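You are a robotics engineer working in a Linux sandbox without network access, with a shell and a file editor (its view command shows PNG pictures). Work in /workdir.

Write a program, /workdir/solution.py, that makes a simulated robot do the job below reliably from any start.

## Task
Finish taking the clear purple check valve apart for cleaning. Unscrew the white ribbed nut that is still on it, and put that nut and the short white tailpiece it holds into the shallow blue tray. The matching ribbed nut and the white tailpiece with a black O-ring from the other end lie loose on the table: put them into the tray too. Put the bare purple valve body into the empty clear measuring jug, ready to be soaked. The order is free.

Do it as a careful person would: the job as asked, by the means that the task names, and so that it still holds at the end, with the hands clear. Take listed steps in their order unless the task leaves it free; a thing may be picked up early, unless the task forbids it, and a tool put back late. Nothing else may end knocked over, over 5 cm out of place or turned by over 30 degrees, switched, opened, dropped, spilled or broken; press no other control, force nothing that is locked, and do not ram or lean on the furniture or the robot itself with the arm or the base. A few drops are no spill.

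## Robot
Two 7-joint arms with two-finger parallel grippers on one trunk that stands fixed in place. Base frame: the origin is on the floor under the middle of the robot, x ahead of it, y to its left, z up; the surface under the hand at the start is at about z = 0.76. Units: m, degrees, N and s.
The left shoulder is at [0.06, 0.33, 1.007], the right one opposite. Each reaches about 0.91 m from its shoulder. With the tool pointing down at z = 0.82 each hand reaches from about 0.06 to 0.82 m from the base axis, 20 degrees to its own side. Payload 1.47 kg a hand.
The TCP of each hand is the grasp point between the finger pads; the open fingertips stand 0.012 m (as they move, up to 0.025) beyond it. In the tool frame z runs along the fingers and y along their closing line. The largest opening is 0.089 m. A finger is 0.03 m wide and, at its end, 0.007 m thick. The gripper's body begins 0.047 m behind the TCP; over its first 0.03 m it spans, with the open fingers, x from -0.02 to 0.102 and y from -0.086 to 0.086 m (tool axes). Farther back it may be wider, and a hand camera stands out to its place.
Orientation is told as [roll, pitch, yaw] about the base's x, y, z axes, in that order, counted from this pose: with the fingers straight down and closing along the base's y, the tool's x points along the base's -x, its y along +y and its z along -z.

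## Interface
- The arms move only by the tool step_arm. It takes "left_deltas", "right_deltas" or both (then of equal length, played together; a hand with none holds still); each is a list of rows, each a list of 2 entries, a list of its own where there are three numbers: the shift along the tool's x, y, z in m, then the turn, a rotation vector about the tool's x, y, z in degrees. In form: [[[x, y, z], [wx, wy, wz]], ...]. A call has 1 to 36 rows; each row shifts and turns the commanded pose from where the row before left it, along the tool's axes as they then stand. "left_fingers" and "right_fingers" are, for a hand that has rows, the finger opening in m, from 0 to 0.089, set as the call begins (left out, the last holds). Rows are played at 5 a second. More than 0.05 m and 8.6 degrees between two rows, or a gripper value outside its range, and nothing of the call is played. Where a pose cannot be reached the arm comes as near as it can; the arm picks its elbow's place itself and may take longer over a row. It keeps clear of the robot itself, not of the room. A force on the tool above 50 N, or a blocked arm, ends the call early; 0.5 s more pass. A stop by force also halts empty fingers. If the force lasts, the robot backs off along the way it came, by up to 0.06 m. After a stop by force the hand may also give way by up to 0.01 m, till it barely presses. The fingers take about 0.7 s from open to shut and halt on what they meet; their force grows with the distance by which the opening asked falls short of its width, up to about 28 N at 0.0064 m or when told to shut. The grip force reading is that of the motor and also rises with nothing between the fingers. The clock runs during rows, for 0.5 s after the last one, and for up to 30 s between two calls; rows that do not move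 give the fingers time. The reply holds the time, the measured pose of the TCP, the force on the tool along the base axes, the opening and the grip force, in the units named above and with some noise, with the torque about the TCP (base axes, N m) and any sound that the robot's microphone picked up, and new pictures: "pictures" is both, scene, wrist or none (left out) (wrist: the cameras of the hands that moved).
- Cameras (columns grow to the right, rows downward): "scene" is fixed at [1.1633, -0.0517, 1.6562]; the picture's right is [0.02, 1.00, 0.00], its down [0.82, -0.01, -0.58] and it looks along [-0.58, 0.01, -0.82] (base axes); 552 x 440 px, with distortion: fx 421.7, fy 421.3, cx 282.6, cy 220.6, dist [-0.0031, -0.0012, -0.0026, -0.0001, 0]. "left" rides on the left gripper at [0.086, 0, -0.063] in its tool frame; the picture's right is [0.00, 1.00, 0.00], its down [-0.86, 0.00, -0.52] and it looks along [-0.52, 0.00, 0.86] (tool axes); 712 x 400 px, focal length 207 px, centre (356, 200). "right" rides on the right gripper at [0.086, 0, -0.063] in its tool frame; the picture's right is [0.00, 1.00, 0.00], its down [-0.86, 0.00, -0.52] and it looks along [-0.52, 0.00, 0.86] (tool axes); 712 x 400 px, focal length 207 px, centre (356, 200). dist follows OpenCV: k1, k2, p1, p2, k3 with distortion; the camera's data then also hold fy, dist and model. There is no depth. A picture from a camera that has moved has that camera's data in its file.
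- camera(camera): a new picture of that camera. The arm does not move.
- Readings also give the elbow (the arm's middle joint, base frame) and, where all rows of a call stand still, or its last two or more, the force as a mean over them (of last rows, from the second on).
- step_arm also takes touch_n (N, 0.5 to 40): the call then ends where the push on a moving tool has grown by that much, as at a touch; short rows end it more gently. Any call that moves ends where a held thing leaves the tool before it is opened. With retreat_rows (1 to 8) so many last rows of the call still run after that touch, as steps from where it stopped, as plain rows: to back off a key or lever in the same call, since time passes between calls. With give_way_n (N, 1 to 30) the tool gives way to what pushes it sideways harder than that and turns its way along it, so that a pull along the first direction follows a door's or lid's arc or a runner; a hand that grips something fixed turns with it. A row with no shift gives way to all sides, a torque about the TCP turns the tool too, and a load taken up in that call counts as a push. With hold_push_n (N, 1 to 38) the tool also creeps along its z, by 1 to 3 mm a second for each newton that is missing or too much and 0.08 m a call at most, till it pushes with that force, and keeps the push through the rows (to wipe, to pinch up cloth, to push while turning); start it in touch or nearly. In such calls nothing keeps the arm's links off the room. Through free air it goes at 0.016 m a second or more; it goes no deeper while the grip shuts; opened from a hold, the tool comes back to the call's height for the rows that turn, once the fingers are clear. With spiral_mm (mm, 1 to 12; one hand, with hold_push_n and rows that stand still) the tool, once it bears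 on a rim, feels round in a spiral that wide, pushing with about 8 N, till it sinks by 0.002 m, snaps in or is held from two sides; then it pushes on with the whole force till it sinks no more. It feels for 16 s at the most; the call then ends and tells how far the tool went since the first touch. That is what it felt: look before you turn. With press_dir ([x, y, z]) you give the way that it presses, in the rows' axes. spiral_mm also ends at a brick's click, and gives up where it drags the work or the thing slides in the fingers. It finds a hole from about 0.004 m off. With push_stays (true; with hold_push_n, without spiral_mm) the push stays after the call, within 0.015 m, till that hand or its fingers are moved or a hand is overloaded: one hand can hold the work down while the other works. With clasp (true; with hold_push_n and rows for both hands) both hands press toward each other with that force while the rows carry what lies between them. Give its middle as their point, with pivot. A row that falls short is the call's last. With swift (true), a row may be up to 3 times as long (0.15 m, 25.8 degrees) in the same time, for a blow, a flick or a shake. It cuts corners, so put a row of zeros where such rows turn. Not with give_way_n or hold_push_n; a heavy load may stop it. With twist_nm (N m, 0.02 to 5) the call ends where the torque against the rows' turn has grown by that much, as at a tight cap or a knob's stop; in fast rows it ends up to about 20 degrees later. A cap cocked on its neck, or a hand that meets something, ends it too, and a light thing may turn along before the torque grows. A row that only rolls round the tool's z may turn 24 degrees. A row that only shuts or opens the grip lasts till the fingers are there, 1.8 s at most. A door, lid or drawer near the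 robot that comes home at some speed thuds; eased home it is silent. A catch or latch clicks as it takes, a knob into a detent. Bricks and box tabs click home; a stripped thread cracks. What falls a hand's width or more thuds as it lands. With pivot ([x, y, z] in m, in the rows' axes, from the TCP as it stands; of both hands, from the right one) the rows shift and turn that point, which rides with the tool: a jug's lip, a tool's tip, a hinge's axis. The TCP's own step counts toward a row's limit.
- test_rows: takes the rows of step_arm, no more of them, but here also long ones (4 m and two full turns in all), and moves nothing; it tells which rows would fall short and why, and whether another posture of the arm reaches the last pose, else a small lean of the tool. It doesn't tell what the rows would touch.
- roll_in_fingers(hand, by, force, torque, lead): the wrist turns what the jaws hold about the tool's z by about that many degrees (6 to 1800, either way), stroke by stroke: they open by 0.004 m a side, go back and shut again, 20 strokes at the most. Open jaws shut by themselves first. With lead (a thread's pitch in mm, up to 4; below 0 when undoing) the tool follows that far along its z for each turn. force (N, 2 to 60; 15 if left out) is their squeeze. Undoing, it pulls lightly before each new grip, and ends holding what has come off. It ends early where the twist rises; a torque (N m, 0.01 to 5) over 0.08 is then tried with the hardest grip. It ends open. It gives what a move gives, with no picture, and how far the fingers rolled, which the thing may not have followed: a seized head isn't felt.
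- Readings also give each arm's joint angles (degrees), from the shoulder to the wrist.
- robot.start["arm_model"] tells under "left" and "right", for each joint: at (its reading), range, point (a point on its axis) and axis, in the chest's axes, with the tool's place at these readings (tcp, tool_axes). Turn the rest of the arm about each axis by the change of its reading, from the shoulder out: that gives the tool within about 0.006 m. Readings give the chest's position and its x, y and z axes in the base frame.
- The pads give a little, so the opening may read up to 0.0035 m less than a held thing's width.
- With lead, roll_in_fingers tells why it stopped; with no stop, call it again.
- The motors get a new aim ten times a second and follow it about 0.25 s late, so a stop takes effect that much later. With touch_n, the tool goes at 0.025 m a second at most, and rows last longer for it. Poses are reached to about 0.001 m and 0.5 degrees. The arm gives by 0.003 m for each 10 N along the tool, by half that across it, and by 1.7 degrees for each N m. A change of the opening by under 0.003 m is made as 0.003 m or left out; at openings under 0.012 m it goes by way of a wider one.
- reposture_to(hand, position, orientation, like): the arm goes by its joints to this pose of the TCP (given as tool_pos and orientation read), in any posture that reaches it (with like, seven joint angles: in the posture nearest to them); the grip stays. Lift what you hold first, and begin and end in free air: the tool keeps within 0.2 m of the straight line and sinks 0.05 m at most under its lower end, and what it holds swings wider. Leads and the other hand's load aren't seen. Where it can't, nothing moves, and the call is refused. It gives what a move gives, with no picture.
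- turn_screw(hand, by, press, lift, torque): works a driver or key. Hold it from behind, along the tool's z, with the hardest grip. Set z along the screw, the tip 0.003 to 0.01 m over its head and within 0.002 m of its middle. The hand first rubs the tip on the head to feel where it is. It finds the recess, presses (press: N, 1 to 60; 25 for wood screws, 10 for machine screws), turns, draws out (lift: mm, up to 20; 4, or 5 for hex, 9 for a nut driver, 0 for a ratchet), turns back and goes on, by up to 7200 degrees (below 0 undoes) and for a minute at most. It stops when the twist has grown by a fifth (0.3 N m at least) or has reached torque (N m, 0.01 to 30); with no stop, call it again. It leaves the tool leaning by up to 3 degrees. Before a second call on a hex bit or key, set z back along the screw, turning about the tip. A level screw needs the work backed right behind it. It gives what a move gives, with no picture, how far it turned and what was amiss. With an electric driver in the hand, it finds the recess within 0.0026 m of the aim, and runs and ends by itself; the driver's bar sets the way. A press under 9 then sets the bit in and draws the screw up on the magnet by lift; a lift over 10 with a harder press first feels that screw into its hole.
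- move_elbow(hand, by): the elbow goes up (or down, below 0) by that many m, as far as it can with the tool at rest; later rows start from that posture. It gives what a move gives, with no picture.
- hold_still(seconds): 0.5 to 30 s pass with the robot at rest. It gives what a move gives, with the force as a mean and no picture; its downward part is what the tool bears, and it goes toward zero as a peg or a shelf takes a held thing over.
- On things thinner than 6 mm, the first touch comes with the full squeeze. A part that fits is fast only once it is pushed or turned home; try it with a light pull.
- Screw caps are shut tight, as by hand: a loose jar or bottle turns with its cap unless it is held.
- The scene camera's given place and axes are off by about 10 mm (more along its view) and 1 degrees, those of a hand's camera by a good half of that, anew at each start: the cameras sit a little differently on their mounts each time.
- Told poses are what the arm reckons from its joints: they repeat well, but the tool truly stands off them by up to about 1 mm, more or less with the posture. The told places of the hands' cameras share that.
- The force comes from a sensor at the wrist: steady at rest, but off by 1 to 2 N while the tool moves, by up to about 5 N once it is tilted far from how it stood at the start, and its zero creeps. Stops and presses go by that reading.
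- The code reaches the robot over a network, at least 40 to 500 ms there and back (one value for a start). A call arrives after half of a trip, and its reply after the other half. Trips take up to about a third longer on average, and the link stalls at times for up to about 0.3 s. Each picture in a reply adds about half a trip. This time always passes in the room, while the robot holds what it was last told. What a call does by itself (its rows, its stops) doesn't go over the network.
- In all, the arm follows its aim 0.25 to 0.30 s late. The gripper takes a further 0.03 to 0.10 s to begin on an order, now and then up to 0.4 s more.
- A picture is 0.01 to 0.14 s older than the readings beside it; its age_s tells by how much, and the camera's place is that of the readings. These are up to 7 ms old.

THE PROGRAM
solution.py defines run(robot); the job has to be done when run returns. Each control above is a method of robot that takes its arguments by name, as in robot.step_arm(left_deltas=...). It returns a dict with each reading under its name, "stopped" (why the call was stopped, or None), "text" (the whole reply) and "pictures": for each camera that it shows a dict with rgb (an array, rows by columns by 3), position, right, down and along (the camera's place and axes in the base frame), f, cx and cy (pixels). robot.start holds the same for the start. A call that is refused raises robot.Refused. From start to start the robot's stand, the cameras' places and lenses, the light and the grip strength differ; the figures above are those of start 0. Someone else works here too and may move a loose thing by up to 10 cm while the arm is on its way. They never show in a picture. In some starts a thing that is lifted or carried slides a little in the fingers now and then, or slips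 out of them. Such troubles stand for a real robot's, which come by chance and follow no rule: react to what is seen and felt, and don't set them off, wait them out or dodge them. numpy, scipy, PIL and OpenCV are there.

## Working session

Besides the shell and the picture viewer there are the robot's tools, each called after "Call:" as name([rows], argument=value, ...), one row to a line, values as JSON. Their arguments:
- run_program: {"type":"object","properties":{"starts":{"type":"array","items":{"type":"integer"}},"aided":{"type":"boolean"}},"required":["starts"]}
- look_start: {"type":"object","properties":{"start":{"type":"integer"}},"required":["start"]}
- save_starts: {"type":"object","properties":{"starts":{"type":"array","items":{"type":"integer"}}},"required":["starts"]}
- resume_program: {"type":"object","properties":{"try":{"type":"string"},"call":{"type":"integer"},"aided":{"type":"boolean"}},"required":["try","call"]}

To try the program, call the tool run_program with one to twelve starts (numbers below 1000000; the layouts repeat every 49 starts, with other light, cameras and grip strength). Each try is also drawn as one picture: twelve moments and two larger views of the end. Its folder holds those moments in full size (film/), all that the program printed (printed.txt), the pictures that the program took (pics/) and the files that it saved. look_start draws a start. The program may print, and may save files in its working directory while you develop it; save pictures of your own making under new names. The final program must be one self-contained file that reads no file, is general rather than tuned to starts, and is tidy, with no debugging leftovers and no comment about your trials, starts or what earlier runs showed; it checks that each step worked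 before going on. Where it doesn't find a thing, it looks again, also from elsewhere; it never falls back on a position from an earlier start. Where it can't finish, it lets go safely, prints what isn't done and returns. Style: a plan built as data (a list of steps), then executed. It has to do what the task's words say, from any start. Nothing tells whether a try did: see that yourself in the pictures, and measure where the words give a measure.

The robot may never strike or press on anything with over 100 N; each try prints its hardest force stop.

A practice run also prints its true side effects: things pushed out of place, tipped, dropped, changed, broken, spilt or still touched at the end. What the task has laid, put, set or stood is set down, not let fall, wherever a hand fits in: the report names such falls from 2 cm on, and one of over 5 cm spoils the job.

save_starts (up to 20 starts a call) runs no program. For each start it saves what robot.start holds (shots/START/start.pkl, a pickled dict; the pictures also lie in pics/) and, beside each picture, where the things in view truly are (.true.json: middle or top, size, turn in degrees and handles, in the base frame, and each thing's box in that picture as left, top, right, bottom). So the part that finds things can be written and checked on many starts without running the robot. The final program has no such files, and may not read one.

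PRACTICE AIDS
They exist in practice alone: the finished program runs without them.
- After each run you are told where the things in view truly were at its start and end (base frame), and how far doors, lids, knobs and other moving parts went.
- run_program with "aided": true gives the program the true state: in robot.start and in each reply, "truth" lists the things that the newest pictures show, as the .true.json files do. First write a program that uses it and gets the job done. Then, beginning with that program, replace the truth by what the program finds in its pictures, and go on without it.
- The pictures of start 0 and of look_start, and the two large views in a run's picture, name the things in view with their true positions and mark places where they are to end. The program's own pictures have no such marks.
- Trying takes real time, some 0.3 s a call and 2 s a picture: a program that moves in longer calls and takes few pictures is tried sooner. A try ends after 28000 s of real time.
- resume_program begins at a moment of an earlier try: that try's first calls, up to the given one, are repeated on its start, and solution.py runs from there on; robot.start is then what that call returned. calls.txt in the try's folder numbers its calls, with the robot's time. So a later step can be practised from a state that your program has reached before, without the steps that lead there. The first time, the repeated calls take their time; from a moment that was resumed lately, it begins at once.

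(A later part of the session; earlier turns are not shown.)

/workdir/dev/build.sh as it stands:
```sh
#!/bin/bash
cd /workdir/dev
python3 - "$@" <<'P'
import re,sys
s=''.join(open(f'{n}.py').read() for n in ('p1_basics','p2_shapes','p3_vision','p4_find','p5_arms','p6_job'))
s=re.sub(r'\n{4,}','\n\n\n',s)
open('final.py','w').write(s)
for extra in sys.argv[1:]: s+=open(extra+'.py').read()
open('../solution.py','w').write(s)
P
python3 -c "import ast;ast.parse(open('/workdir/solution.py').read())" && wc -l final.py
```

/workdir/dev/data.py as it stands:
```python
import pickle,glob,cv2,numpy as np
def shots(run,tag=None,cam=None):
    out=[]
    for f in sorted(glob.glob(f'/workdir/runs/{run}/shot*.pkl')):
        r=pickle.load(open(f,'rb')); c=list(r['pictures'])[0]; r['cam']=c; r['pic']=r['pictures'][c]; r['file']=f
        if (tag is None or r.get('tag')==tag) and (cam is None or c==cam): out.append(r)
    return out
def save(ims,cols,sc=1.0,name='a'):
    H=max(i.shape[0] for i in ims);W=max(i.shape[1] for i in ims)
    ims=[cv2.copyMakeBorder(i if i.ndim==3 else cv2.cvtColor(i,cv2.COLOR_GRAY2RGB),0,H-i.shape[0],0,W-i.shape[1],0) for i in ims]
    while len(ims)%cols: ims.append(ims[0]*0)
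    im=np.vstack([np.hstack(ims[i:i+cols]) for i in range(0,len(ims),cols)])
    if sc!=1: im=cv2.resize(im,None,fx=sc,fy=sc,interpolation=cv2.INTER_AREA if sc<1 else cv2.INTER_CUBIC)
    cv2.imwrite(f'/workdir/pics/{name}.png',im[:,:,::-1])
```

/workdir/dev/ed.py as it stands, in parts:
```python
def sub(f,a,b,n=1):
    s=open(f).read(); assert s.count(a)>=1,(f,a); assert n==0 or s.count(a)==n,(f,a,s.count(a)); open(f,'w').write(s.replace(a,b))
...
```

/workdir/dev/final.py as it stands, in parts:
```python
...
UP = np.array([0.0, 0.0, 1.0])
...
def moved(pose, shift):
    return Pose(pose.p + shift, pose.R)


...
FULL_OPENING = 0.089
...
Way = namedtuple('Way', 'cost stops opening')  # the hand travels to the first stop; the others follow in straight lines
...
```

```bash
cd /workdir/dev; head -c 29000 p6_job.py
```

```text
# ---------------------------------------------------------------- what is on the bench

WORK_PLACE = np.array([0.5, 0.06, TABLE_Z])  # where both hands work at ease
SLOTS = {TAILPIECE: np.array([[-0.058, 0.033, 0.0], [0.053, -0.028, 0.0]]),  # in the tray's axes: a zigzag, filled from one end
         NUT: np.array([[-0.033, -0.0225, 0.0], [0.018, 0.0225, 0.0]])}


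class Bench:
    """What is known of the things on the table; None stands for a thing that has to be looked for."""

    def __init__(self):
        self.tray = self.jug = self.valve = self.lost = None
        self.rings, self.signs = [], []
        self.stage, self.valve_shapes = VALVE, [VALVE]
        self.grid = level_grid(WORK_PLACE, 0.22, 0.01)
        self.bare = np.zeros(self.grid.shape[:2], np.float32)

    def obstacles(self):
        spout = self.jug and Thing.along(JUG_WITH_SPOUT, self.jug.p)
        lost = self.lost and not self.all_found() and self.lost.bottom() < TABLE_Z + 0.01 and self.lost
        return [thing for thing in (self.tray, self.jug, spout, self.valve, lost, *self.rings, *self.signs) if thing]

    def laid(self):
        """The rings in the tray."""
        return [ring for ring in self.rings if in_tray(self.tray, ring.p) and ring.bottom() < TABLE_Z + 0.04]

    def loose(self, shape):
        return [ring for ring in self.rings if ring.shape is shape and ring not in self.laid()]

    def lacking(self, shape, rings):
        """How many rings of this shape are neither on the valve nor among these."""
        return 2 - (shape in self.stage.seats) - sum(ring.shape is shape for ring in rings)

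    def rings_found(self):
        return all(self.lacking(shape, self.rings) <= 0 for shape in SLOTS)

    def all_found(self):
        return bool(self.tray and self.jug and self.valve) and self.rings_found()

    def slots(self, shape):
        return self.tray.place(SLOTS[shape])

    def untidy(self):
        """The rings in the tray that lean, or that take the room of those still to come."""
        laid = self.laid()
        return [ring for ring in laid if ring.tilt > 8
                or len(laid) < 4 and min(apart(ring.p, slot) for slot in self.slots(ring.shape)) > 0.01]

    def body_in_jug(self):
        return bool(self.jug and self.valve) and self.stage is BODY and apart(self.valve.p, self.jug.p) < 0.04

    def forget(self, thing):
        gone = [thing] + (self.laid() if thing is self.tray else [])
        self.rings = [ring for ring in self.rings if ring not in gone]
        self.tray, self.jug, self.valve = (None if known is thing else known for known in (self.tray, self.jug, self.valve))
        self.lost = thing

    def set_tray(self, tray):
        """Take the tray's new place; what lies in it goes along."""
        if tray.R[:, 0] @ (self.tray.R[:, 0] if self.tray else level(90)) < 0:
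            tray.R = tray.R @ spin(180)
        for ring in self.laid():
            ring.move_to(carried(ring, self.tray, tray))
        self.tray = tray

    def set_valve(self, valve):
        self.valve, self.stage = valve, valve.shape

    def see_valve(self, view, centre, reach):
        """The valve as the view shows it, in the jug or on the table; None if it does not."""
        if self.jug and self.stage is BODY and angle_between(view.p - self.jug.p, UP) < 25:
            inside = self.jug.p + UP * (JUG_FLOOR + BODY.half_length)
            if view.at(view.maps['purple'], level_grid(inside, 0.025, 0.003)).mean() > 0.25:
                return Thing.along(BODY, inside)
        valve = find_valve(view, self.valve_shapes, centre, reach)
        return valve and (valve if valve.upright else with_lean(valve, view))

    def see_all(self, view, centre, reach):
        """Take in whatever an overview shows within reach of centre, except what lies in the tray."""
        tray = sure(find_tray(view), 0.7)
        if tray and (self.tray is None or apart(tray.p, self.tray.p) > 0.015):
            self.set_tray(tray)
        self.jug = sure(find_jug(view, centre, reach), 0.4) or self.jug
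        valve = self.see_valve(view, centre, reach)
        if valve:
            self.set_valve(valve)
        signs = find_signs(view, centre, reach + 0.1)
        self.signs = signs + [old for old in self.signs if all(apart(old.p, sign.p) > 0.12 for sign in signs)]
        for ring in find_rings(view, centre, reach, self.tray, [thing for thing in (self.valve, *self.laid()) if thing]):
            if not in_tray(self.tray, ring.p):
                self.rings = [old for old in self.rings if apart(old.p, ring.p) > 0.035] + [ring]

    def see_tray(self, view, held):
        """Take in what a close view shows in the tray and round it."""
        laid = [ring for ring in self.laid() if ring is not held and view.at(view.open, ring.points()).mean() > 0.6]
        kept = list(filter(None, (sure(refit(ring, view), 0.75) for ring in laid)))
        self.rings = [ring for ring in self.rings if ring not in laid] + kept
        known = [thing for thing in (self.valve, *self.rings) if thing]
        self.rings += [with_lean(ring, view) for ring in find_rings(view, self.tray.p, 0.11, self.tray, known)]

    def stations(self, thing):
        """Places on the table for the thing, with their costs: bare, roomy and near the work place."""
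        points = self.grid[::2, ::2].reshape(-1, 3)
        gaps = np.min([other.distance(points + UP * 0.015) for other in self.obstacles() if other is not thing]
                      + [np.ones(len(points))], axis=0)
        costs = (np.linalg.norm(points - WORK_PLACE, axis=1) / 0.05 + np.maximum(0.11 - gaps, 0) / 0.02
                 + 20 * (1 - cv2.blur(self.bare, (9, 9))[::2, ::2].ravel()))
        return [(points[i], costs[i]) for i in np.argsort(costs)[:12]]

    def places_in_tray(self, ring):
        """Places on the tray's floor for the ring, with their costs: clear of the walls and the others, near a slot."""
        laid = [other for other in self.laid() if other is not ring]
        local = level_grid(UP * TRAY_FLOOR, 0.06, 0.001).reshape(-1, 3)
        points = self.tray.place(local)
        foot = PIPE_RADIUS if ring.shape is TAILPIECE and ring.axis[2] < 0 else ring.shape.radius
        gaps = np.min([(TRAY_INSIDE - np.abs(local[:, :2])).min(1) - foot + 0.002]
                      + [other.distance(points + UP * z) - ring.shape.radius for other in laid for z in (0.003, 0.015, 0.028)], 0)
        for rank, slot in enumerate(self.slots(ring.shape)):
            costs = 100 * np.linalg.norm((points - slot) * FLAT, axis=1) - 300 * np.minimum(gaps, 0.005) + 100 * (gaps < 0.002)
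            yield points[costs.argmin()], costs.min() + 2 * rank


# ---------------------------------------------------------------- ways to grip and to set down

GRIP_HEIGHT = {NUT: 0.002, TAILPIECE: 0.0125}  # over the middle; a tailpiece is held above the tray's rim
REST_GAP = 0.005  # set-down ways end so far above the resting place
RELEASE = 0.006  # the fingers open by so much where there is little room


def grip_width(shape):
    return 0.0455 if shape is TAILPIECE else 2 * shape.radius


def grasp(point, R, width, depth):
    """The pose in which the point lies between the pads, so deep behind the fingertips."""
    return Pose(point - R[:, 2] * (fingertip(width) - depth), R)


def grips_from_above(arm, ring):
    for off, tilt in product(range(-180, 180, 15), (0, 15, 30)):
        R = turn(swing(UP, ring.top_end)) @ tool_axes(arm.azimuth(ring.p) + off, tilt)
        grip = grasp(ring.p + ring.top_end * (GRIP_HEIGHT[ring.shape] + tilt / 4000), R, grip_width(ring.shape), 0.01)
        for spare, cost in ((0.026, 0.0), (0.012, 0.8)):
            yield Way(cost + abs(off) / 200 + tilt / 8, [moved(grip, ring.top_end * 0.06), grip], 2 * ring.shape.radius + spare)


def grips_across(arm, thing):
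    """Grips on a lying thing; with the camera toward the end that is to be uppermost, the hand can stand it up."""
    along, depth, tilts = (0.01, 0.01, (-25, -15)) if thing.shape in SLOTS else (0.0, 0.016, (0, -15, 15, -30, 30))
    for end, (rank, tilt), lean in product((thing.axis, -thing.axis), enumerate(tilts), (0, 10, -10, 20, -20)):
        top = thing.axis if thing.shape.seats else end
        R = turn(end * np.radians(lean)) @ turn(swing(unit(end * FLAT), end)) @ tool_axes(heading_of(end), tilt)
        grip = grasp(thing.p + top * along, R, grip_width(thing.shape), depth)
        awkward = abs(wrapped(heading_of(end) - arm.azimuth(thing.p))) / 180
        cost = rank + abs(lean) / 15 + awkward + 5 * (top @ end < 0 or tilt > 0)
        for spare, more in ((0.028, 0.0), (0.014, 0.8)):
            yield Way(cost + more, [moved(grip, UP * 0.065), grip], 2 * thing.shape.radius + spare)


def level_heading(arm, p):
    """The heading for level fingers at p: across the line from the shoulder, which keeps the wrist off the table."""
    return arm.azimuth(p) - 58 * arm.side


def grips_from_the_side(arm, valve):
    for off in (0, -12, 12, -25, 25, -40, 116 * arm.side):
        R = tool_axes(level_heading(arm, valve.p) + off, 90)
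        grip = grasp(valve.p, R, grip_width(BODY), 0.016)
        yield Way(abs(off) / 30, [moved(grip, -R[:, 2] * 0.055), grip], FULL_OPENING)


def grips_on_the_thread(arm, body, tilt):
    for off in (0, -30, 30, -60, 60):
        R = tool_axes(arm.azimuth(body.p) - 30 * arm.side + off, tilt)
        grip = grasp(body.p + UP * (BODY.half_length + 0.002), R, THREAD_WIDTH, 0.017)
        yield Way(abs(off) / 60, [moved(grip, -R[:, 2] * 0.07), grip], 0.08)


def setting(arm, place, heading, upright=True):
    """The pose, with this heading, in which the load rests on the place: upright, or as it hangs now."""
    load, R = arm.held, arm.pose.R
    if upright:
        top = load.top_end if load.upright or load.shape.seats else load.axis * np.sign(load.axis @ R[:, 0])
        R = turn(swing(top, UP)) @ R
    R = spin(heading - tool_heading(R)) @ R
    load = carried(load, arm.pose, Pose(np.zeros(3), R))
    return Pose(place - at_height(load.p, load.bottom()), R)


def way_down(cost, rest, height, opening):
    return Way(cost, [moved(rest, UP * height), moved(rest, UP * REST_GAP)], opening)


def ways_onto_table(arm):
    """The load stands up at a station; if it cannot, it lies there so that the next grip can stand it up."""
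    reversed_grip = not arm.held.upright and bool(arm.held.shape.seats) and arm.held.axis @ arm.pose.R[:, 0] < 0
    for (place, cost), off in product(arm.bench.stations(arm.held), (0, -15, 15, -30, 30, 58 * arm.side)):
        heading, cost = level_heading(arm, place) + off, cost + abs(off) / 30
        yield way_down(cost, setting(arm, place, heading), 0.04, arm.width + 0.02)
        if not arm.held.upright:
            yield way_down(cost + 30, setting(arm, place, heading + 180 * reversed_grip, False), 0.04, arm.width + 0.02)


def ways_into_tray(arm):
    for (place, cost), off in product(arm.bench.places_in_tray(arm.held), range(-180, 180, 5)):
        heading = arm.azimuth(place) + off
        turning = abs(wrapped(heading - tool_heading(arm.pose.R))) / 300
        yield way_down(cost + turning, setting(arm, place, heading), 0.047, arm.width + RELEASE)


def ways_before_jug(arm):
    """From here the camera sees the jug past the load; the hand is turned so that the wrist is not stretched."""
    jug = arm.bench.jug
    heading = arm.azimuth(jug.p)
    for back, height, off in product((0.14, 0.18, 0.22), (0.05, 0.08, 0.12), (25, 0)):
        place = jug.p - level(heading) * back + UP * height
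        yield Way(back + 2 * height - off / 100, [setting(arm, place, heading - off * arm.side)], arm.width)


def ways_into_jug(arm):
    """The body may go in off-centre, for reach, and end a little above the floor, where the rim bars the fingers."""
    jug = arm.bench.jug
    heading = arm.azimuth(jug.p)
    for nearer, short, off in product(np.arange(0, 0.017, 0.002), np.arange(-REST_GAP, 0.025, 0.003), (0, 12)):
        rest = setting(arm, jug.p + UP * (JUG_FLOOR + short) - level(heading) * nearer, heading - off * arm.side)
        yield way_down(300 * short + 100 * nearer - off / 100, rest, JUG_RIM + 0.013 - short, arm.width + RELEASE)


def tilt_for_jug(arm):
    """The steepest slant of the fingers with which the arm reaches over the jug."""
    jug = arm.bench.jug
    heading = arm.azimuth(jug.p)
    for nearer, tilt in product((0.007, 0.016), range(35, 66, 5)):
        top = jug.p + UP * (JUG_RIM + 2 * BODY.half_length + 0.02) - level(heading) * nearer
        if arm.reaches(grasp(top, tool_axes(heading, tilt), THREAD_WIDTH, 0.017)):
            return tilt
    raise Trouble('the jug is out of reach')


# ---------------------------------------------------------------- the job

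OVERVIEW, CLOSE = 0.36, 0.2
SEARCH_PLACES = [np.array([x, y, TABLE_Z]) for x, y in
                 ((0.62, 0.0), (0.85, 0.0), (0.45, 0.12), (0.45, -0.2), (0.72, 0.2), (0.72, -0.22), (1.0, 0.15), (1.0, -0.15))]
STROKE, NUT_GRIP = 300, 0.008


class Job:
    def __init__(self, robot):
        self.robot, self.bench = robot, Bench()
        self.left, self.right = Arm(robot, 'left', self.bench), Arm(robot, 'right', self.bench)
        self.left.other, self.right.other = self.right, self.left
        self.unscrewed, self.confirmed = 0, False

    # looking

    def arm_for(self, p, liked):
        """The liked arm if p is well within its reach, else the nearer one."""
        return liked if apart(liked.shoulder, p) < 0.78 else min(liked, liked.other, key=lambda arm: apart(arm.shoulder, p))

    def clear_for(self, arm):
        """Free the arm of the valve, and get the other one out of its way unless that holds the valve."""
        if arm.held and arm.held is self.bench.valve and arm.held.bottom() < TABLE_Z + 0.01:
            arm.let_go(FULL_OPENING)
        if not arm.other.held:
            arm.other.park()

    def look(self, arm, target, distance, offs=(35, 0, -35, 70, -70), tilt=31):
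        """A view from above; where the arm cannot get over the target, from nearer its shoulder or from higher."""
        self.clear_for(arm)
        azimuth, ways = arm.azimuth(target), []
        for off, nearer, higher in product(offs, (0, 0.04, 0.08, 0.14, 0.2), (0, 0.05, 0.12)):
            R = tool_axes(azimuth - off * arm.side, tilt)
            p = target - level(azimuth) * nearer - R @ (CAMERA_AXIS * (distance + higher) + CAMERA_PLACE)
            ways.append(Way(abs(off - offs[0]) / 100 + 15 * nearer + 20 * higher, [Pose(p, R)], FULL_OPENING))
        arm.take([way._replace(opening=arm.width) for way in ways] if arm.held else ways, 'a viewpoint')
        view = arm.view()
        if arm.held:
            view.open = view.beside([arm.held])
        self.bench.bare = np.maximum(self.bench.bare, view.at(view.maps['table'] * view.open, self.bench.grid))
        return view

    def survey(self):
        """Look from one place after another till nothing is missing."""
        bench = self.bench
        for arm in (self.left, self.right):
            if not bench.lost and not bench.all_found():
                bench.see_all(arm.view(), SEARCH_PLACES[0], 0.36)
        for place in ([at_height(bench.lost.p, TABLE_Z)] if bench.lost else []) + SEARCH_PLACES:
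            with suppress(Trouble):
                if not bench.all_found():
                    bench.see_all(self.look(self.arm_for(place, self.right), place, OVERVIEW), place, 0.28)
                if bench.tray and not bench.rings_found() and apart(place, bench.tray.p) < 0.25:
                    self.inspect_tray(self.right)
        if not bench.all_found():
            raise Trouble('something is not to be seen anywhere')

    def calibrate(self, hand):
        """Find how the hand's camera truly sits, from several views of the tray."""
        arm, tray = getattr(self, hand), self.bench.tray
        views = [self.look(arm, tray.p, distance, (off, off * 0.8), tilt)
                 for off, tilt, distance in ((-100, 15, 0.26), (-30, 35, 0.26), (35, 31, 0.17), (100, 15, 0.26))]
        seen = find_tray(views[1])
        if seen:
            mount, seen = calibrate(views, seen)
        if not sure(seen, 0.8):
            self.bench.forget(tray)
            raise Trouble('the views of the tray do not agree')
        arm.mount, arm.tint, arm.calibrated = mount, np.median([table_tint(view.rgb) for view in views], axis=0), True
        self.bench.set_tray(seen)

    def inspect_tray(self, arm):
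        bench = self.bench
        for _ in range(2):
            expected = bench.tray
            view = self.look(arm, expected.p + UP * 0.02, CLOSE)
            tray = sure(best_of((find_tray(view), refit(expected, view))), 0.55)
            if tray is None:
                bench.forget(expected)
                raise Trouble('the tray is no longer where it was')
            bench.set_tray(tray)
            if apart(tray.p, expected.p) < 0.03:
                break
        bench.see_tray(view, arm.held)

    def look_for_ring(self, arm, expected):
        bench = self.bench
        view = self.look(arm, expected.p, CLOSE)
        bench.forget(expected)
        found = find_rings(view, expected.p, 0.13, bench.tray, [thing for thing in (bench.valve, *bench.rings) if thing])
        if not found:
            raise Trouble(f'the {expected.shape.name} is no longer where it was')
        ring = with_lean(min(found, key=lambda ring: apart(ring.p, expected.p)), view)
        bench.rings.append(ring)
        return ring

    def look_for_valve(self, arm):
        expected = self.bench.valve
        view = self.look(arm, expected.p, 0.27)
        self.bench.forget(expected)
        self.bench.see_all(view, expected.p, 0.25)
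        if self.bench.valve is None:
            raise Trouble('the valve is no longer where it was')
        return self.bench.valve

    def see_jug(self, view):
        expected = self.bench.jug
        jug = sure(best_of((refit(expected, view), find_jug(view, expected.p, 0.14))), 0.3)
        if jug is None:
            self.bench.forget(expected)
            raise Trouble('the jug is no longer where it was')
        self.bench.jug = jug

    @staticmethod
    def see_load(arm, view):
        """Correct the load's place, where the view shows that it slid or swung in the fingers."""
        load, (x, y, z), none = arm.held, arm.pose.R.T, np.zeros(3)
        slide, pivot = np.r_[z, none], np.r_[np.cross(y, load.p - arm.pose.p), y]
        guesses = [load.shifted(slide * far + pivot * angle) for far in (0, 0.004, 0.008, -0.005) for angle in (0, -0.12, 0.12)]
        freedoms = np.array([np.r_[x, none] * 0.002, slide * 0.003, pivot * 0.04])
        seen = sure(best_fit(guesses, view, freedoms, (6, 4, 3, 2)), 0.55)
        if seen and seen.score > support(load, view) + 0.1:
            load.move_to(seen)

    # handling

    def approach(self, arm, thing, ways):
        """Bring the open fingers round the thing, after a last look that it is still there."""
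        name = thing.shape.name
        grip = arm.take(ways, f'the {name}', [thing]).stops[-1]
        seen = sure(refit(thing, arm.view()), 0.4)
        if seen is None or apart(seen.p, thing.p) > 0.012:
            raise Trouble(f'the {name} is not where it was seen')
        aim = carried(Thing(thing.shape, *grip), thing, seen)
        thing.move_to(seen)
        if apart(aim.p, grip.p) > 0.003:
            arm.move(Pose(arm.pose.p + aim.p - grip.p, aim.R))
        if arm.move(Pose(aim.p, aim.R), step=0.005, touch=TOUCH):
            raise Trouble(f'the fingers met something on the way to the {name}')

    def pick_up(self, arm, thing, ways, width):
        self.approach(arm, thing, [way for way in ways if arm.room(Posture(way.stops[-1], None), width, [thing]) > 0])
        arm.close_on(width)
        arm.hold(thing)
        arm.move(moved(arm.pose, UP * 0.05), step=0.0125)

    @staticmethod
    def lower(arm, way, beyond=0.008):
        """Lower the load by touch; tell whether it came to rest at the height that it should."""
        rest = moved(way.stops[-1], -UP * REST_GAP)
        if not arm.move(moved(rest, UP * 0.02), step=0.005, touch=TOUCH):
            arm.move(moved(rest, -UP * beyond), step=0.0025, touch=3.0)
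        return arm.pose.p[2] < rest.p[2] + 0.011

    def put_on_table(self, arm):
        arm.take(ways_onto_table(arm), 'a free place')
        self.see_load(arm, arm.view())
        if not self.lower(arm, arm.take(ways_onto_table(arm), 'a free place'), 0.015):
            raise Trouble(f'the {arm.held.shape.name} met something above the table')
        arm.held.come_to_rest(TABLE_Z)
        arm.let_go(0.03)

    def lay_in_tray(self, arm):
        bench = self.bench
        for _ in range(3):
            arm.take(ways_into_tray(arm), 'a place in the tray')
            view = arm.view()
            self.see_load(arm, view)
            view.open = view.beside([arm.held])
            tray = sure(refit(bench.tray, view), 0.6)
            if tray:
                bench.set_tray(tray)
                way = arm.take(ways_into_tray(arm), 'a place in the tray')
                if self.lower(arm, way):
                    arm.held.come_to_rest(TABLE_Z + TRAY_FLOOR)
                    arm.let_go(RELEASE)
                    return self.inspect_tray(arm)
                arm.move(way.stops[0])
            self.inspect_tray(arm)
        raise Trouble(f'the {arm.held.shape.name} does not come to rest in the tray')

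    def stow(self, ring):
        """Lay the ring in the tray; one that lies on its side is only stood up."""
        arm = self.arm_for(ring.p, self.right)
        ring = self.look_for_ring(arm, ring)
        upright = ring.upright
        self.pick_up(arm, ring, (grips_from_above if upright else grips_across)(arm, ring), grip_width(ring.shape))
        if upright:
            self.lay_in_tray(arm)
        else:
            self.put_on_table(arm)

    def carry_off(self, arm, ring, barer):
        """Lift the gripped ring off the valve, which then has the barer shape, and lay it in the tray."""
        bench = self.bench
        bench.valve.shape = bench.stage = barer
        bench.valve_shapes = [VALVE, LOOSENED_VALVE, CAPPED_BODY, BODY]
        bench.rings.append(ring)
        arm.hold(ring)
        arm.move(moved(arm.pose, UP * (bench.valve.points()[:, 2].max() + 0.018 - ring.bottom())), step=0.01)
        self.lay_in_tray(arm)

    def free_hands(self):
        """Set down whatever the hands hold, and back them away from things."""
        for arm in (self.right, self.left):
            if arm.held and arm.held.bottom() > TABLE_Z + 0.008:
                with suppress(Trouble, self.robot.Refused):
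                    arm.move(moved(arm.pose, UP * 0.02))
                    self.put_on_table(arm)
            with suppress(Trouble, self.robot.Refused):
                if arm.held:
                    arm.move(moved(arm.pose, UP * (TABLE_Z - 0.01 - arm.held.bottom())), step=0.004, touch=TOUCH)
            with suppress(Trouble, self.robot.Refused):
                if arm.held or arm.room(Posture(arm.pose, arm.joints), arm.width) < 0.02 or arm.pose.p[2] < TABLE_Z + 0.06:
                    arm.let_go(0.014)

    # the steps

    def stow_loose(self, shape):
        self.stow(best_of(self.bench.loose(shape)))

    def tidy_tray(self):
        self.stow(max(self.bench.untidy(), key=lambda ring: ring.p[2]))

    def stand_valve(self):
        arm = self.arm_for(self.bench.valve.p, self.left)
        valve = self.look_for_valve(arm)
        if not valve.upright:
            self.pick_up(arm, valve, grips_across(arm, valve), grip_width(BODY))
            self.put_on_table(arm)

    def hold_valve(self):
        arm, valve = self.left, self.bench.valve
        self.clear_for(arm)
        with self.forgetting(valve):
            self.approach(arm, valve, grips_from_the_side(arm, valve))
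            arm.close_on(grip_width(BODY))
        arm.hold(valve)

    def reach_for_nut(self, arm, valve):
        """Look down on the nut from two sides and bring the fingers round it, the wrist wound back for a stroke."""
        above, views = valve.seated(NUT).p + UP * 0.1, []
        for off in (30, -STROKE / 2):
            arm.take([Way(abs(more), [Pose(above, tool_axes(arm.azimuth(above) + off + more))], 0.08) for more in (0, 15, 30)],
                     'the nut on the valve')
            views.append(arm.view())
        seen = sure(fit(valve, views, ANY_WAY[:5] * np.array([[1], [1], [0.05], [0.1], [0.1]])), 0.4)
        if seen is None:
            raise Trouble('the nut is not where it should be')
        valve.move_to(seen)
        grip = Pose(valve.seated(NUT).p + UP * NUT_GRIP, tool_axes(tool_heading(arm.pose.R)))
        if arm.move(moved(grip, UP * 0.045)) or arm.move(grip, step=0.005, touch=TOUCH):
            raise Trouble('the fingers met something on the way to the nut')

    def unscrew_nut(self):
        arm, valve = self.right, self.bench.valve
        with self.forgetting(valve):
            self.reach_for_nut(arm, valve)
            height, lead = arm.pose.p[2], UP * THREAD_PITCH / 360
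            for _ in range(8):
                arm.close_on(grip_width(NUT))
                arm.roll(-30, lead * 30, per_row=5)
                arm.roll(30 - STROKE, lead * (STROKE - 30), per_row=20)
                height, self.unscrewed = height + lead[2] * STROKE, self.unscrewed + STROKE
                if self.unscrewed >= 360 * THREAD_TURNS and not arm.move(moved(arm.pose, UP * 0.01), step=0.001, touch=TOUCH):
                    break
                arm.set_fingers(0.075)
                arm.roll(STROKE, UP * (height - arm.pose.p[2]), per_row=23)
            else:
                raise Trouble('the nut does not come off')
            arm.close_on(grip_width(NUT))
        self.carry_off(arm, Thing.along(NUT, arm.pose.p - UP * NUT_GRIP), CAPPED_BODY)

    def lift_off_tailpiece(self):
        arm, valve = self.right, self.bench.valve
        self.clear_for(arm)
        with self.forgetting(valve):
            self.approach(arm, valve, grips_from_above(arm, valve.seated(TAILPIECE)))
            arm.close_on(grip_width(TAILPIECE))
        self.carry_off(arm, valve.seated(TAILPIECE), BODY)

    def soak_body(self):
        bench = self.bench
        arm = min(self.left, self.right, key=lambda arm: apart(arm.shoulder, bench.jug.p) - 0.003 * arm.side)
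        self.clear_for(arm.other if arm.other.held else arm)
        self.see_jug(self.look(arm, bench.jug.p + UP * 0.05, 0.3))
        body, tilt = bench.valve, tilt_for_jug(arm)
        with self.forgetting(body):
            self.pick_up(arm, body, grips_on_the_thread(arm, body, tilt), THREAD_WIDTH)
        arm.take(ways_before_jug(arm), 'the jug')
        view = arm.view()
        view.open = view.beside([body])
        self.see_jug(view)
        way = arm.take(ways_into_jug(arm), 'the inside of the jug', [JUG_WITH_SPOUT])
        if not self.lower(arm, way, 0.003):
            arm.move(way.stops[0])
            raise Trouble('the valve body does not go into the jug')
        arm.let_go(RELEASE)
        view = self.look(arm, bench.jug.p + UP * 0.05, 0.3)
        bench.forget(body)
        self.see_jug(view)
        bench.see_all(view, bench.jug.p, 0.15)

    def confirm(self):
        self.inspect_tray(self.right)
        self.confirmed = True

    @contextmanager
    def forgetting(self, thing):
        """After trouble in here the thing is looked for anew."""
        try:
            yield
        except Trouble:
            self.bench.forget(thing)
            raise

    def finish(self):
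        self.free_hands()
        for arm in (self.left, self.right):
            with suppress(Trouble, self.robot.Refused):
                arm.park()


# ---------------------------------------------------------------- the plan

Step = namedtuple('Step', 'goal done ready act tries')


def valve_stands(bench):
    return bool(bench.valve) and bench.valve.upright


PLAN = [
    Step('the tray, the jug, the valve and its loose parts are found',
         lambda job, bench: bench.all_found(), lambda job, bench: True, Job.survey, 12),
    Step('the left camera is calibrated',
         lambda job, bench: job.left.calibrated, lambda job, bench: bench.tray, partial(Job.calibrate, hand='left'), 3),
    Step('the right camera is calibrated',
         lambda job, bench: job.right.calibrated, lambda job, bench: bench.tray, partial(Job.calibrate, hand='right'), 3),
    Step('what is in the tray lies flat and leaves room for the rest',
         lambda job, bench: not bench.untidy(), lambda job, bench: True, Job.tidy_tray, 5),
    Step('every tailpiece that is off the valve lies in the tray',
         lambda job, bench: bench.lacking(TAILPIECE, bench.laid()) <= 0, lambda job, bench: bench.tray and bench.loose(TAILPIECE),
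         partial(Job.stow_loose, shape=TAILPIECE), 10),
    Step('every nut that is off the valve lies in the tray',
         lambda job, bench: bench.lacking(NUT, bench.laid()) <= 0, lambda job, b
```

```bash
cd /workdir/dev; tail -c +29001 p6_job.py
```

```text
ench: bench.tray and bench.loose(NUT),
         partial(Job.stow_loose, shape=NUT), 10),
    Step('the valve stands on its bare end',
         lambda job, bench: valve_stands(bench), lambda job, bench: bench.valve, Job.stand_valve, 8),
    Step('the valve is held while its nut is on it',
         lambda job, bench: job.left.held or NUT not in bench.stage.seats, lambda job, bench: valve_stands(bench),
         Job.hold_valve, 8),
    Step('the nut is unscrewed and laid in the tray',
         lambda job, bench: NUT not in bench.stage.seats, lambda job, bench: job.left.held and bench.tray, Job.unscrew_nut, 5),
    Step('the tailpiece is lifted off and laid in the tray',
         lambda job, bench: bench.stage is BODY, lambda job, bench: bench.stage is CAPPED_BODY and bench.valve and bench.tray,
         Job.lift_off_tailpiece, 5),
    Step('the bare body is in the jug',
         lambda job, bench: bench.body_in_jug(), lambda job, bench: bench.stage is BODY and valve_stands(bench) and bench.jug,
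         Job.soak_body, 6),
    Step('a last look at the tray is taken',
         lambda job, bench: job.confirmed, lambda job, bench: bench.tray, Job.confirm, 2),
]


def run(robot):
    job, tries = Job(robot), Counter()

    def undone():
        return [step for step in PLAN if not step.done(job, job.bench)]

    while step := next((step for step in undone() if step.ready(job, job.bench) and tries[step] < step.tries), None):
        tries[step] += 1
        try:
            step.act(job)
        except (Trouble, robot.Refused) as trouble:
            print(f'Trouble on the way to "{step.goal}": {trouble}')
            job.free_hands()
    job.finish()
    print('\n'.join(f'Not done: {step.goal}' for step in undone()) or 'Done.')
```

Call:
run_program(starts=[0,1,2,3,4], aided=true)

```text
start 0: the program ran to its end; ended at 211 s after 114 calls; force stops 0; side effects: none; picture: runs/017_start0/film.png
truly, at the start (base frame, m): clear check valve middle [0.674, 0.05, 0.791], turned -24.0 degrees; outlet tailpiece middle [0.641, -0.023, 0.791], turned 156.0 degrees; blue parts tray middle [0.59, -0.15, 0.77], turned -90.0 degrees; inlet tailpiece middle [0.5, 0.05, 0.776], turned -90.0 degrees; parts tray top [0.59, -0.15, 0.764], turned -90.0 degrees; inlet union nut middle [0.47, -0.05, 0.774], turned -90.0 degrees; measuring jug middle [0.915, 0.0, 0.832], turned 0.0 degrees; inlet o-ring middle [0.5, 0.05, 0.791], turned -90.0 degrees
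truly, at the end (base frame, m): clear check valve middle [0.502, 0.059, 0.823], turned 1.0 degrees; outlet tailpiece middle [0.502, 0.059, 0.903], turned -179.0 degrees; blue parts tray middle [0.59, -0.15, 0.77], turned -90.0 degrees; inlet tailpiece middle [0.558, -0.207, 0.78], turned -92.0 degrees; parts tray top [0.59, -0.15, 0.764], turned -90.0 degrees; inlet union nut middle [0.613, -0.181, 0.778], turned -99.0 degrees; measuring jug middle [0.915, 0.0, 0.832], turned 0.0 degrees; inlet o-ring middle [0.558, -0.207, 0.795], turned -92.0 degrees
truly, parts that move: desk sign back leaf turns from -20 (shut) to 0 (open) degrees: 0 at the start, 0 to 0 on the way, 0 at the end; valve flap turns from 0 (shut) to 50 (open) degrees: -0 at the start, -0 to -0 on the way, -0 at the end
Trouble on the way to "the valve is held while its nut is on it": the left arm has no clear way to the valve
Trouble on the way to "the valve is held while its nut is on it": the left arm has no clear way to the valve
Trouble on the way to "the valve is held while its nut is on it": the left arm has no clear way to the valve
Trouble on the way to "the valve is held while its nut is on it": the left arm has no clear way to the valve
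Trouble on the way to "the valve is held while its nut is on it": the left arm has no clear way to the valve
Trouble on the way to "the valve is held while its nut is on it": the left arm has no clear way to the valve
Trouble on the way to "the valve is held while its nut is on it": the left arm has no clear way to the valve
Trouble on the way to "the valve is held while its nut is on it": the left arm has no clear way to the valve
Not done: the valve is held while its nut is on it
Not done: the nut is unscrewed and laid in the tray
Not done: the tailpiece is lifted off and laid in the tray
Not done: the bare body is in the jug

start 1: the program ran to its end; ended at 248 s after 113 calls; force stops 0; side effects: none; picture: runs/017_start1/film.png
truly, at the start (base frame, m): clear check valve middle [0.674, 0.1, 0.791], turned -24.0 degrees; outlet tailpiece middle [0.641, 0.027, 0.791], turned 156.0 degrees; blue parts tray middle [0.59, -0.1, 0.77], turned -90.0 degrees; inlet tailpiece middle [0.5, 0.1, 0.776], turned -90.0 degrees; parts tray top [0.59, -0.1, 0.764], turned -90.0 degrees; inlet union nut middle [0.47, 0.0, 0.774], turned -90.0 degrees; measuring jug middle [0.915, 0.05, 0.832], turned 0.0 degrees; inlet o-ring middle [0.5, 0.1, 0.791], turned -90.0 degrees
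truly, at the end (base frame, m): clear check valve middle [0.5, 0.099, 0.823], turned 4.0 degrees; outlet tailpiece middle [0.5, 0.099, 0.903], turned -176.0 degrees; blue parts tray middle [0.59, -0.1, 0.77], turned -90.0 degrees; inlet tailpiece middle [0.557, -0.157, 0.78], turned -90.0 degrees; parts tray top [0.59, -0.1, 0.764], turned -90.0 degrees; inlet union nut middle [0.611, -0.131, 0.778], turned -114.0 degrees; measuring jug middle [0.915, 0.05, 0.832], turned 0.0 degrees; outlet union nut middle [0.5, 0.099, 0.885], turned 4.0 degrees; grey tailpiece middle [0.61, -0.54, 0.82], turned 90.0 degrees
truly, parts that move: desk sign back leaf turns from -20 (shut) to 0 (open) degrees: 0 at the start, 0 to 0 on the way, 0 at the end; valve flap turns from 0 (shut) to 50 (open) degrees: -0 at the start, -0 to -0 on the way, -0 at the end
Trouble on the way to "the valve is held while its nut is on it": the left arm has no clear way to the valve
Trouble on the way to "the valve is held while its nut is on it": the left arm has no clear way to the valve
Trouble on the way to "the valve is held while its nut is on it": the left arm has no clear way to the valve
Trouble on the way to "the valve is held while its nut is on it": the left arm has no clear way to the valve
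Trouble on the way to "the valve is held while its nut is on it": the left arm has no clear way to the valve
Trouble on the way to "the valve is held while its nut is on it": the left arm has no clear way to the valve
Trouble on the way to "the valve is held while its nut is on it": the left arm has no clear way to the valve
Trouble on the way to "the valve is held while its nut is on it": the left arm has no clear way to the valve
Not done: the valve is held while its nut is on it
Not done: the nut is unscrewed and laid in the tray
Not done: the tailpiece is lifted off and laid in the tray
Not done: the bare body is in the jug

start 2: the program ran to its end; ended at 212 s after 112 calls; force stops 0; side effects: none; picture: runs/017_start2/film.png
truly, at the start (base frame, m): clear check valve middle [0.624, 0.05, 0.791], turned -24.0 degrees; outlet tailpiece middle [0.591, -0.023, 0.791], turned 156.0 degrees; blue parts tray middle [0.54, -0.15, 0.77], turned -90.0 degrees; inlet tailpiece middle [0.45, 0.05, 0.776], turned -90.0 degrees; parts tray top [0.54, -0.15, 0.764], turned -90.0 degrees; inlet union nut middle [0.42, -0.05, 0.774], turned -90.0 degrees; measuring jug middle [0.865, 0.0, 0.832], turned 0.0 degrees; inlet o-ring middle [0.45, 0.05, 0.791], turned -90.0 degrees
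truly, at the end (base frame, m): clear check valve middle [0.5, 0.061, 0.823], turned 0.0 degrees; outlet tailpiece middle [0.5, 0.061, 0.903], turned 180.0 degrees; blue parts tray middle [0.54, -0.151, 0.77], turned -90.0 degrees; inlet tailpiece middle [0.508, -0.208, 0.78], turned -94.0 degrees; parts tray top [0.54, -0.151, 0.764], turned -90.0 degrees; inlet union nut middle [0.563, -0.185, 0.778], turned -117.0 degrees; measuring jug middle [0.865, 0.0, 0.832], turned 0.0 degrees; inlet o-ring middle [0.508, -0.208, 0.795], turned -94.0 degrees; grey tailpiece middle [0.56, -0.59, 0.82], turned 90.0 degrees; grey union nut middle [0.56, -0.59, 0.801], turned -90.0 degrees; outlet union nut middle [0.5, 0.061, 0.885], turned 0.0 degrees
truly, parts that move: desk sign back leaf turns from -20 (shut) to 0 (open) degrees: 0 at the start, 0 to 0 on the way, 0 at the end; valve flap turns from 0 (shut) to 50 (open) degrees: -0 at the start, -0 to -0 on the way, -0 at the end
Trouble on the way to "the valve is held while its nut is on it": the left arm has no clear way to the valve
Trouble on the way to "the valve is held while its nut is on it": the left arm has no clear way to the valve
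Trouble on the way to "the valve is held while its nut is on it": the left arm has no clear way to the valve
Trouble on the way to "the valve is held while its nut is on it": the left arm has no clear way to the valve
Trouble on the way to "the valve is held while its nut is on it": the left arm has no clear way to the valve
Trouble on the way to "the valve is held while its nut is on it": the left arm has no clear way to the valve
Trouble on the way to "the valve is held while its nut is on it": the left arm has no clear way to the valve
Trouble on the way to "the valve is held while its nut is on it": the left arm has no clear way to the valve
Not done: the valve is held while its nut is on it
Not done: the nut is unscrewed and laid in the tray
Not done: the tailpiece is lifted off and laid in the tray
Not done: the bare body is in the jug

start 3: the program ran to its end; ended at 238 s after 113 calls; force stops 0; side effects: none; picture: runs/017_start3/film.png
truly, at the start (base frame, m): clear check valve middle [0.624, 0.15, 0.791], turned -24.0 degrees; outlet tailpiece middle [0.591, 0.077, 0.791], turned 156.0 degrees; blue parts tray middle [0.54, -0.05, 0.77], turned -90.0 degrees; inlet tailpiece middle [0.45, 0.15, 0.776], turned -90.0 degrees; parts tray top [0.54, -0.05, 0.764], turned -90.0 degrees; inlet union nut middle [0.42, 0.05, 0.774], turned -90.0 degrees; measuring jug middle [0.865, 0.1, 0.832], turned 0.0 degrees; inlet o-ring middle [0.45, 0.15, 0.791], turned -90.0 degrees
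truly, at the end (base frame, m): clear check valve middle [0.501, 0.137, 0.823], turned 9.0 degrees; outlet tailpiece middle [0.501, 0.137, 0.903], turned -171.0 degrees; blue parts tray middle [0.54, -0.05, 0.77], turned -90.0 degrees; inlet tailpiece middle [0.507, -0.108, 0.78], turned -89.0 degrees; parts tray top [0.54, -0.05, 0.764], turned -90.0 degrees; inlet union nut middle [0.561, -0.082, 0.778], turned -116.0 degrees; measuring jug middle [0.865, 0.1, 0.832], turned 0.0 degrees; grey tailpiece middle [0.56, -0.49, 0.82], turned 90.0 degrees; outlet union nut middle [0.501, 0.137, 0.885], turned 9.0 degrees; grey union nut middle [0.56, -0.49, 0.801], turned -90.0 degrees; grey pipe union middle [0.56, -0.49, 0.782], turned -90.0 degrees
truly, parts that move: desk sign back leaf turns from -20 (shut) to 0 (open) degrees: 0 at the start, 0 to 0 on the way, 0 at the end; valve flap turns from 0 (shut) to 50 (open) degrees: -0 at the start, -0 to -0 on the way, -0 at the end
Trouble on the way to "the valve is held while its nut is on it": the left arm has no clear way to the valve
Trouble on the way to "the valve is held while its nut is on it": the left arm has no clear way to the valve
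Trouble on the way to "the valve is held while its nut is on it": the left arm has no clear way to the valve
Trouble on the way to "the valve is held while its nut is on it": the left arm has no clear way to the valve
Trouble on the way to "the valve is held while its nut is on it": the left arm has no clear way to the valve
Trouble on the way to "the valve is held while its nut is on it": the left arm has no clear way to the valve
Trouble on the way to "the valve is held while its nut is on it": the left arm has no clear way to the valve
Trouble on the way to "the valve is held while its nut is on it": the left arm has no clear way to the valve
Not done: the valve is held while its nut is on it
Not done: the nut is unscrewed and laid in the tray
Not done: the tailpiece is lifted off and laid in the tray
Not done: the bare body is in the jug

start 4: the program ran to its end; ended at 247 s after 115 calls; force stops 0; side effects: none; picture: runs/017_start4/film.png
truly, at the start (base frame, m): clear check valve middle [0.624, 0.1, 0.791], turned -24.0 degrees; outlet tailpiece middle [0.591, 0.027, 0.791], turned 156.0 degrees; blue parts tray middle [0.54, -0.1, 0.77], turned -90.0 degrees; inlet tailpiece middle [0.45, 0.1, 0.776], turned -90.0 degrees; parts tray top [0.54, -0.1, 0.764], turned -90.0 degrees; inlet union nut middle [0.42, 0.0, 0.774], turned -90.0 degrees; measuring jug middle [0.865, 0.05, 0.832], turned 0.0 degrees; inlet o-ring middle [0.45, 0.1, 0.791], turned -90.0 degrees; outlet union nut middle [0.599, 0.044, 0.791], turned -24.0 degrees
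truly, at the end (base frame, m): clear check valve middle [0.5, 0.097, 0.823], turned 5.0 degrees; outlet tailpiece middle [0.5, 0.097, 0.903], turned -175.0 degrees; blue parts tray middle [0.54, -0.1, 0.77], turned -90.0 degrees; inlet tailpiece middle [0.508, -0.158, 0.78], turned -92.0 degrees; parts tray top [0.54, -0.1, 0.764], turned -90.0 degrees; inlet union nut middle [0.564, -0.133, 0.778], turned -116.0 degrees; measuring jug middle [0.865, 0.05, 0.832], turned 0.0 degrees; grey tailpiece middle [0.56, -0.54, 0.82], turned 90.0 degrees; grey union nut middle [0.56, -0.54, 0.801], turned -90.0 degrees; outlet union nut middle [0.5, 0.097, 0.885], turned 5.0 degrees; grey pipe union middle [0.56, -0.54, 0.782], turned -90.0 degrees; inlet o-ring middle [0.508, -0.158, 0.795], turned -92.0 degrees
truly, parts that move: desk sign back leaf turns from -20 (shut) to 0 (open) degrees: 0 at the start, 0 to 0 on the way, 0 at the end; valve flap turns from 0 (shut) to 50 (open) degrees: -0 at the start, -0 to -0 on the way, -0 at the end
Trouble on the way to "the valve is held while its nut is on it": the left arm has no clear way to the valve
Trouble on the way to "the valve is held while its nut is on it": the left arm has no clear way to the valve
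Trouble on the way to "the valve is held while its nut is on it": the left arm has no clear way to the valve
Trouble on the way to "the valve is held while its nut is on it": the left arm has no clear way to the valve
Trouble on the way to "the valve is held while its nut is on it": the left arm has no clear way to the valve
Trouble on the way to "the valve is held while its nut is on it": the left arm has no clear way to the valve
Trouble on the way to "the valve is held while its nut is on it": the left arm has no clear way to the valve
Trouble on the way to "the valve is held while its nut is on it": the left arm has no clear way to the valve
Not done: the valve is held while its nut is on it
Not done: the nut is unscrewed and laid in the tray
Not done: the tailpiece is lifted off and laid in the tray
Not done: the bare body is in the jug
```

```bash
cd /workdir; grep -n "STEP\|TROUBLE\|take\|see_load" runs/017_start0/log.txt | sed -n 20,70p; grep -A22 "STEP the valve stands" runs/017_start0/log.txt | cut -c1-220; cat dev/vis.py
```

```text
67:   take a viewpoint cost 0.00 room 71.7
76:STEP every nut that is off the valve lies in the tray t=61.1 cpu=3
78:   take a viewpoint cost 0.00 room 78.9
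82:   take the nut cost 0.00 room 14.0
89:   take a place in the tray cost -1.18 room 4.0
92:   see_load nut [0.612 -0.182 0.825] tilt 0 s=0.75 ERR [-0.9 -1.1 0.1] (0) sup 0.65
95:   take a place in the tray cost -1.21 room 4.0
101:   take a viewpoint cost 0.00 room 71.5
111:STEP the valve stands on its bare end t=85.8 cpu=4
113:   take its parking place cost 0.00 room 328.0
116:   take a viewpoint cost 0.00 room 128.9
126:   take the valve cost 0.50 room 23.0
133:   take a free place cost 0.00 room 5.0
138:   see_load valve [0.500 0.059 0.862] tilt 0 s=0.74 ERR [-2.9 0.3 0.5] (1) sup 0.49
140:   take a free place cost 0.00 room 5.0
145:STEP the valve is held while its nut is on it t=117.3 cpu=5
146:TROUBLE Trouble('the left arm has no clear way to the valve')
149:STEP the tray, the jug, the valve and its loose parts are found t=119.5 cpu=5
151:   take its parking place cost 0.00 room 328.0
154:   take a viewpoint cost 0.00 room 96.5
167:   take a viewpoint cost 0.00 room 115.3
176:STEP the valve is held while its nut is on it t=132.3 cpu=6
178:   take its parking place cost 0.00 room 328.0
179:TROUBLE Trouble('the left arm has no clear way to the valve')
180:STEP the tray, the jug, the valve and its loose parts are found t=136.2 cpu=7
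182:   take a viewpoint cost 0.00 room 96.5
192:   take a viewpoint cost 0.00 room 113.8
201:STEP the valve is held while its nut is on it t=141.6 cpu=8
203:   take its parking place cost 0.00 room 328.0
204:TROUBLE Trouble('the left arm has no clear way to the valve')
205:STEP the tray, the jug, the valve and its loose parts are found t=145.4 cpu=8
207:   take a viewpoint cost 0.00 room 96.5
217:   take a viewpoint cost 0.00 room 113.7
226:STEP the valve is held while its nut is on it t=150.6 cpu=9
228:   take its parking place cost 0.00 room 328.0
229:TROUBLE Trouble('the left arm has no clear way to the valve')
230:STEP the tray, the jug, the valve and its loose parts are found t=155.1 cpu=9
232:   take a viewpoint cost 0.00 room 96.5
242:   take a viewpoint cost 0.00 room 113.6
251:STEP the valve is held while its nut is on it t=161.3 cpu=10
253:   take its parking place cost 0.00 room 328.0
254:TROUBLE Trouble('the left arm has no clear way to the valve')
255:STEP the tray, the jug, the valve and its loose parts are found t=165.9 cpu=10
257:   take a viewpoint cost 0.00 room 96.5
268:   take a viewpoint cost 0.00 room 113.7
278:STEP the valve is held while its nut is on it t=172.0 cpu=11
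280:   take its parking place cost 0.00 room 311.8
281:TROUBLE Trouble('the left arm has no clear way to the valve')
282:STEP the tray, the jug, the valve and its loose parts are found t=175.9 cpu=11
284:   take a viewpoint cost 0.00 room 96.5
295:   take a viewpoint cost 0.00 room 113.6
STEP the valve stands on its bare end t=85.8 cpu=4
   #52 t89.2 r n11 [0.3009 -0.3998 1.1009] h60 t0 F [-0.2 0.0 0.7] T [0.00 -0.02 0.02] w 0.0888 [-39 -45 14 131 10 94 -89]  
   take its parking place cost 0.00 room 328.0
   #53 reposture right [-3 -44 -8 131 -6 93 -69] None
   #54 t94.2 l n13 [0.6596 0.0909 0.9626] h-59 t31 F [2.1 -0.2 0.9] T [0.06 0.31 -0.12] w 0.0888 [-9 22 29 102 16 36 -53]  
   take a viewpoint cost 0.00 room 128.9
   #55 pic 18 left
   see_all 
        tray [0.590 -0.151 0.760] tilt 0 s=0.79 ERR [-0.3 -0.7 0.0] (0)
        jug [0.907 0.007 0.760] tilt 0 s=0.75 ERR [7.5 7.1 0.0] (0)
        valve [0.673 0.050 0.791] tilt 90 s=0.85 ERR [-1.2 0.2 0.0] (90)
        tailpiece [0.558 -0.209 0.780] tilt 0 s=0.98 ERR [0.4 -1.6 0.0] (0)
        nut [0.613 -0.182 0.778] tilt 0 s=1.00 ERR [0.2 -1.4 0.5] (0)
        signs ['[0.79 -0.16]', '[0.79 -0.15]']
   #56 t97.4 l n8 [0.6715 0.0500 0.8592] h-114 t0 F [0.1 -0.3 -0.9] T [0.03 0.03 -0.01] w 0.0888 [11 50 23 65 -18 69 -81]  
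   take the valve cost 0.50 room 23.0
   #57 pic 19 left
      refit valve [0.673 0.049 0.791] tilt 90 s=0.74 ERR [-0.6 -1.0 0.0] (90) by [0.6 -1.1 0.0]
   #58 t100.9 l n13 [0.6748 0.0484 0.7964] h-114 t0 F [0.6 0.0 -0.1] T [0.01 0.09 0.01] w 0.0888 [12 54 22 67 -20 62 -80]  
   #59 t102.7 l n1 [0.6750 0.0489 0.7960] h-114 t0 F [0.6 0.2 -0.3] T [-0.04 0.08 0.00] w 0.0608 [12 54 22 67 -20 62 -80]  
   #60 t104.4 l n5 [0.6747 0.0495 0.8473] h-114 t0 F [0.3 0.2 -2.5] T [0.01 0.02 0.00] w 0.0608 [12 51 22 64 -19 68 -80]  
   #61 t107.6 l n12 [0.5016 0.0643 0.8619] h-89 t90 F [4.2 -1.2 2.5] T [0.71 0.04 -0.62] w 0.0608 [-63 81 71 128 33 31 -132]  
   take a free place cost 0.00 room 5.0
exec(open('/workdir/dev/final.py').read())
from data import *
np.set_printoptions(precision=3,suppress=True,linewidth=200)
def truth(r): return {t['name']:t for t in r['truth']}
def shot(run,n):
    f=glob.glob(f'/workdir/runs/{run}/shot{n:02d}_*.pkl')[0]; r=pickle.load(open(f,'rb')); c=list(r['pictures'])[0]
    return View(r['pictures'][c],r['tint'],r['mount']),r
def draw(view,things,sc=2,crop=True,pad=25):
    im=cv2.resize(view.rgb,None,fx=sc,fy=sc,interpolation=cv2.INTER_CUBIC); allp=[]
    for t in things:
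        for e in edges_of(t,view):
            P=view.project(t.place(e.points)); allp.append(P)
            for p in P: cv2.circle(im,tuple(((p*sc-0.5)*16).astype(int).tolist()),16,(0,255,0) if e.kind!='bore' else (255,0,0),-1,shift=4)
    if crop and allp:
        P=np.vstack(allp); a=np.maximum((P.min(0)-pad)*sc,0).astype(int); b=np.maximum((P.max(0)+pad)*sc,a+10).astype(int); im=im[a[1]:b[1],a[0]:b[0]]
    return im
class _R: pass
def fake(start=0):
    r=_R(); r.start=pickle.load(open(f'/workdir/shots/{start}/start.pkl','rb')); r.Refused=KeyError; return Job(r)
def put(arm,q,w):
    arm.joints=np.radians(q); arm.pose=arm.kinematics.chain(arm.joints)[0]; arm.width=w
def show(im): cv2.imwrite('/workdir/pics/a.png',np.ascontiguousarray(im[...,::-1]))
def why(arm,ways,ignoring=(),n=12):
    start=Posture(arm.pose,arm.joints); gap=min(PASSING_GAP,arm.room(start,arm.width)-0.003); print('gap',gap)
    rated=[(w,arm.room(Posture(w.stops[-1],None),w.opening,ignoring)) for w in ways]
    print(len(rated),'ways; best room',max(r for w,r in rated),'ok',sum(r>WORKING_GAP for w,r in rated))
    rated=[(w.cost+200*max(0,0.006-r),w,r) for w,r in rated if r>WORKING_GAP]
    for c,w,r in sorted(rated,key=lambda x:x[0])[:n]:
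        f=w.stops[0]; s=f'{c:.2f} h{tool_heading(f.R):.0f} room {r*1000:.1f} first {arm.room(Posture(f,None),w.opening)*1000:.1f} reach {arm.reaches(f)}'
        for route in arm.routes(f):
            st=start; m=9
            for g in route:
                leg=arm.trace(st,g)
                if leg is None: m=None; break
                m=min([m]+[arm.room(p,w.opening) for p in leg]); st=leg[-1]
            s+=f' | {m if m is None else round(m*1000,1)}'
        print(s)
```

```bash
cd /workdir/dev; cat ed.py; python3 - <<'P'
from ed import *
sub('p6_job.py',"yield Way(abs(off) / 30, [moved(grip, -R[:, 2] * 0.055), grip], FULL_OPENING)","yield Way(abs(off) / 30, [moved(grip, UP * 0.01 - R[:, 2] * 0.055), grip], FULL_OPENING)")
P
./build.sh footer
```

```text
def sub(f,a,b,n=1):
    s=open(f).read(); assert s.count(a)>=1,(f,a); assert n==0 or s.count(a)==n,(f,a,s.count(a)); open(f,'w').write(s.replace(a,b))
def between(f,a,b,new):
    s=open(f).read(); assert s.count(a)==1,(f,a,s.count(a)); i=s.index(a); j=s.index(b,i); open(f,'w').write(s[:i]+new+s[j:])
1488 final.py
```

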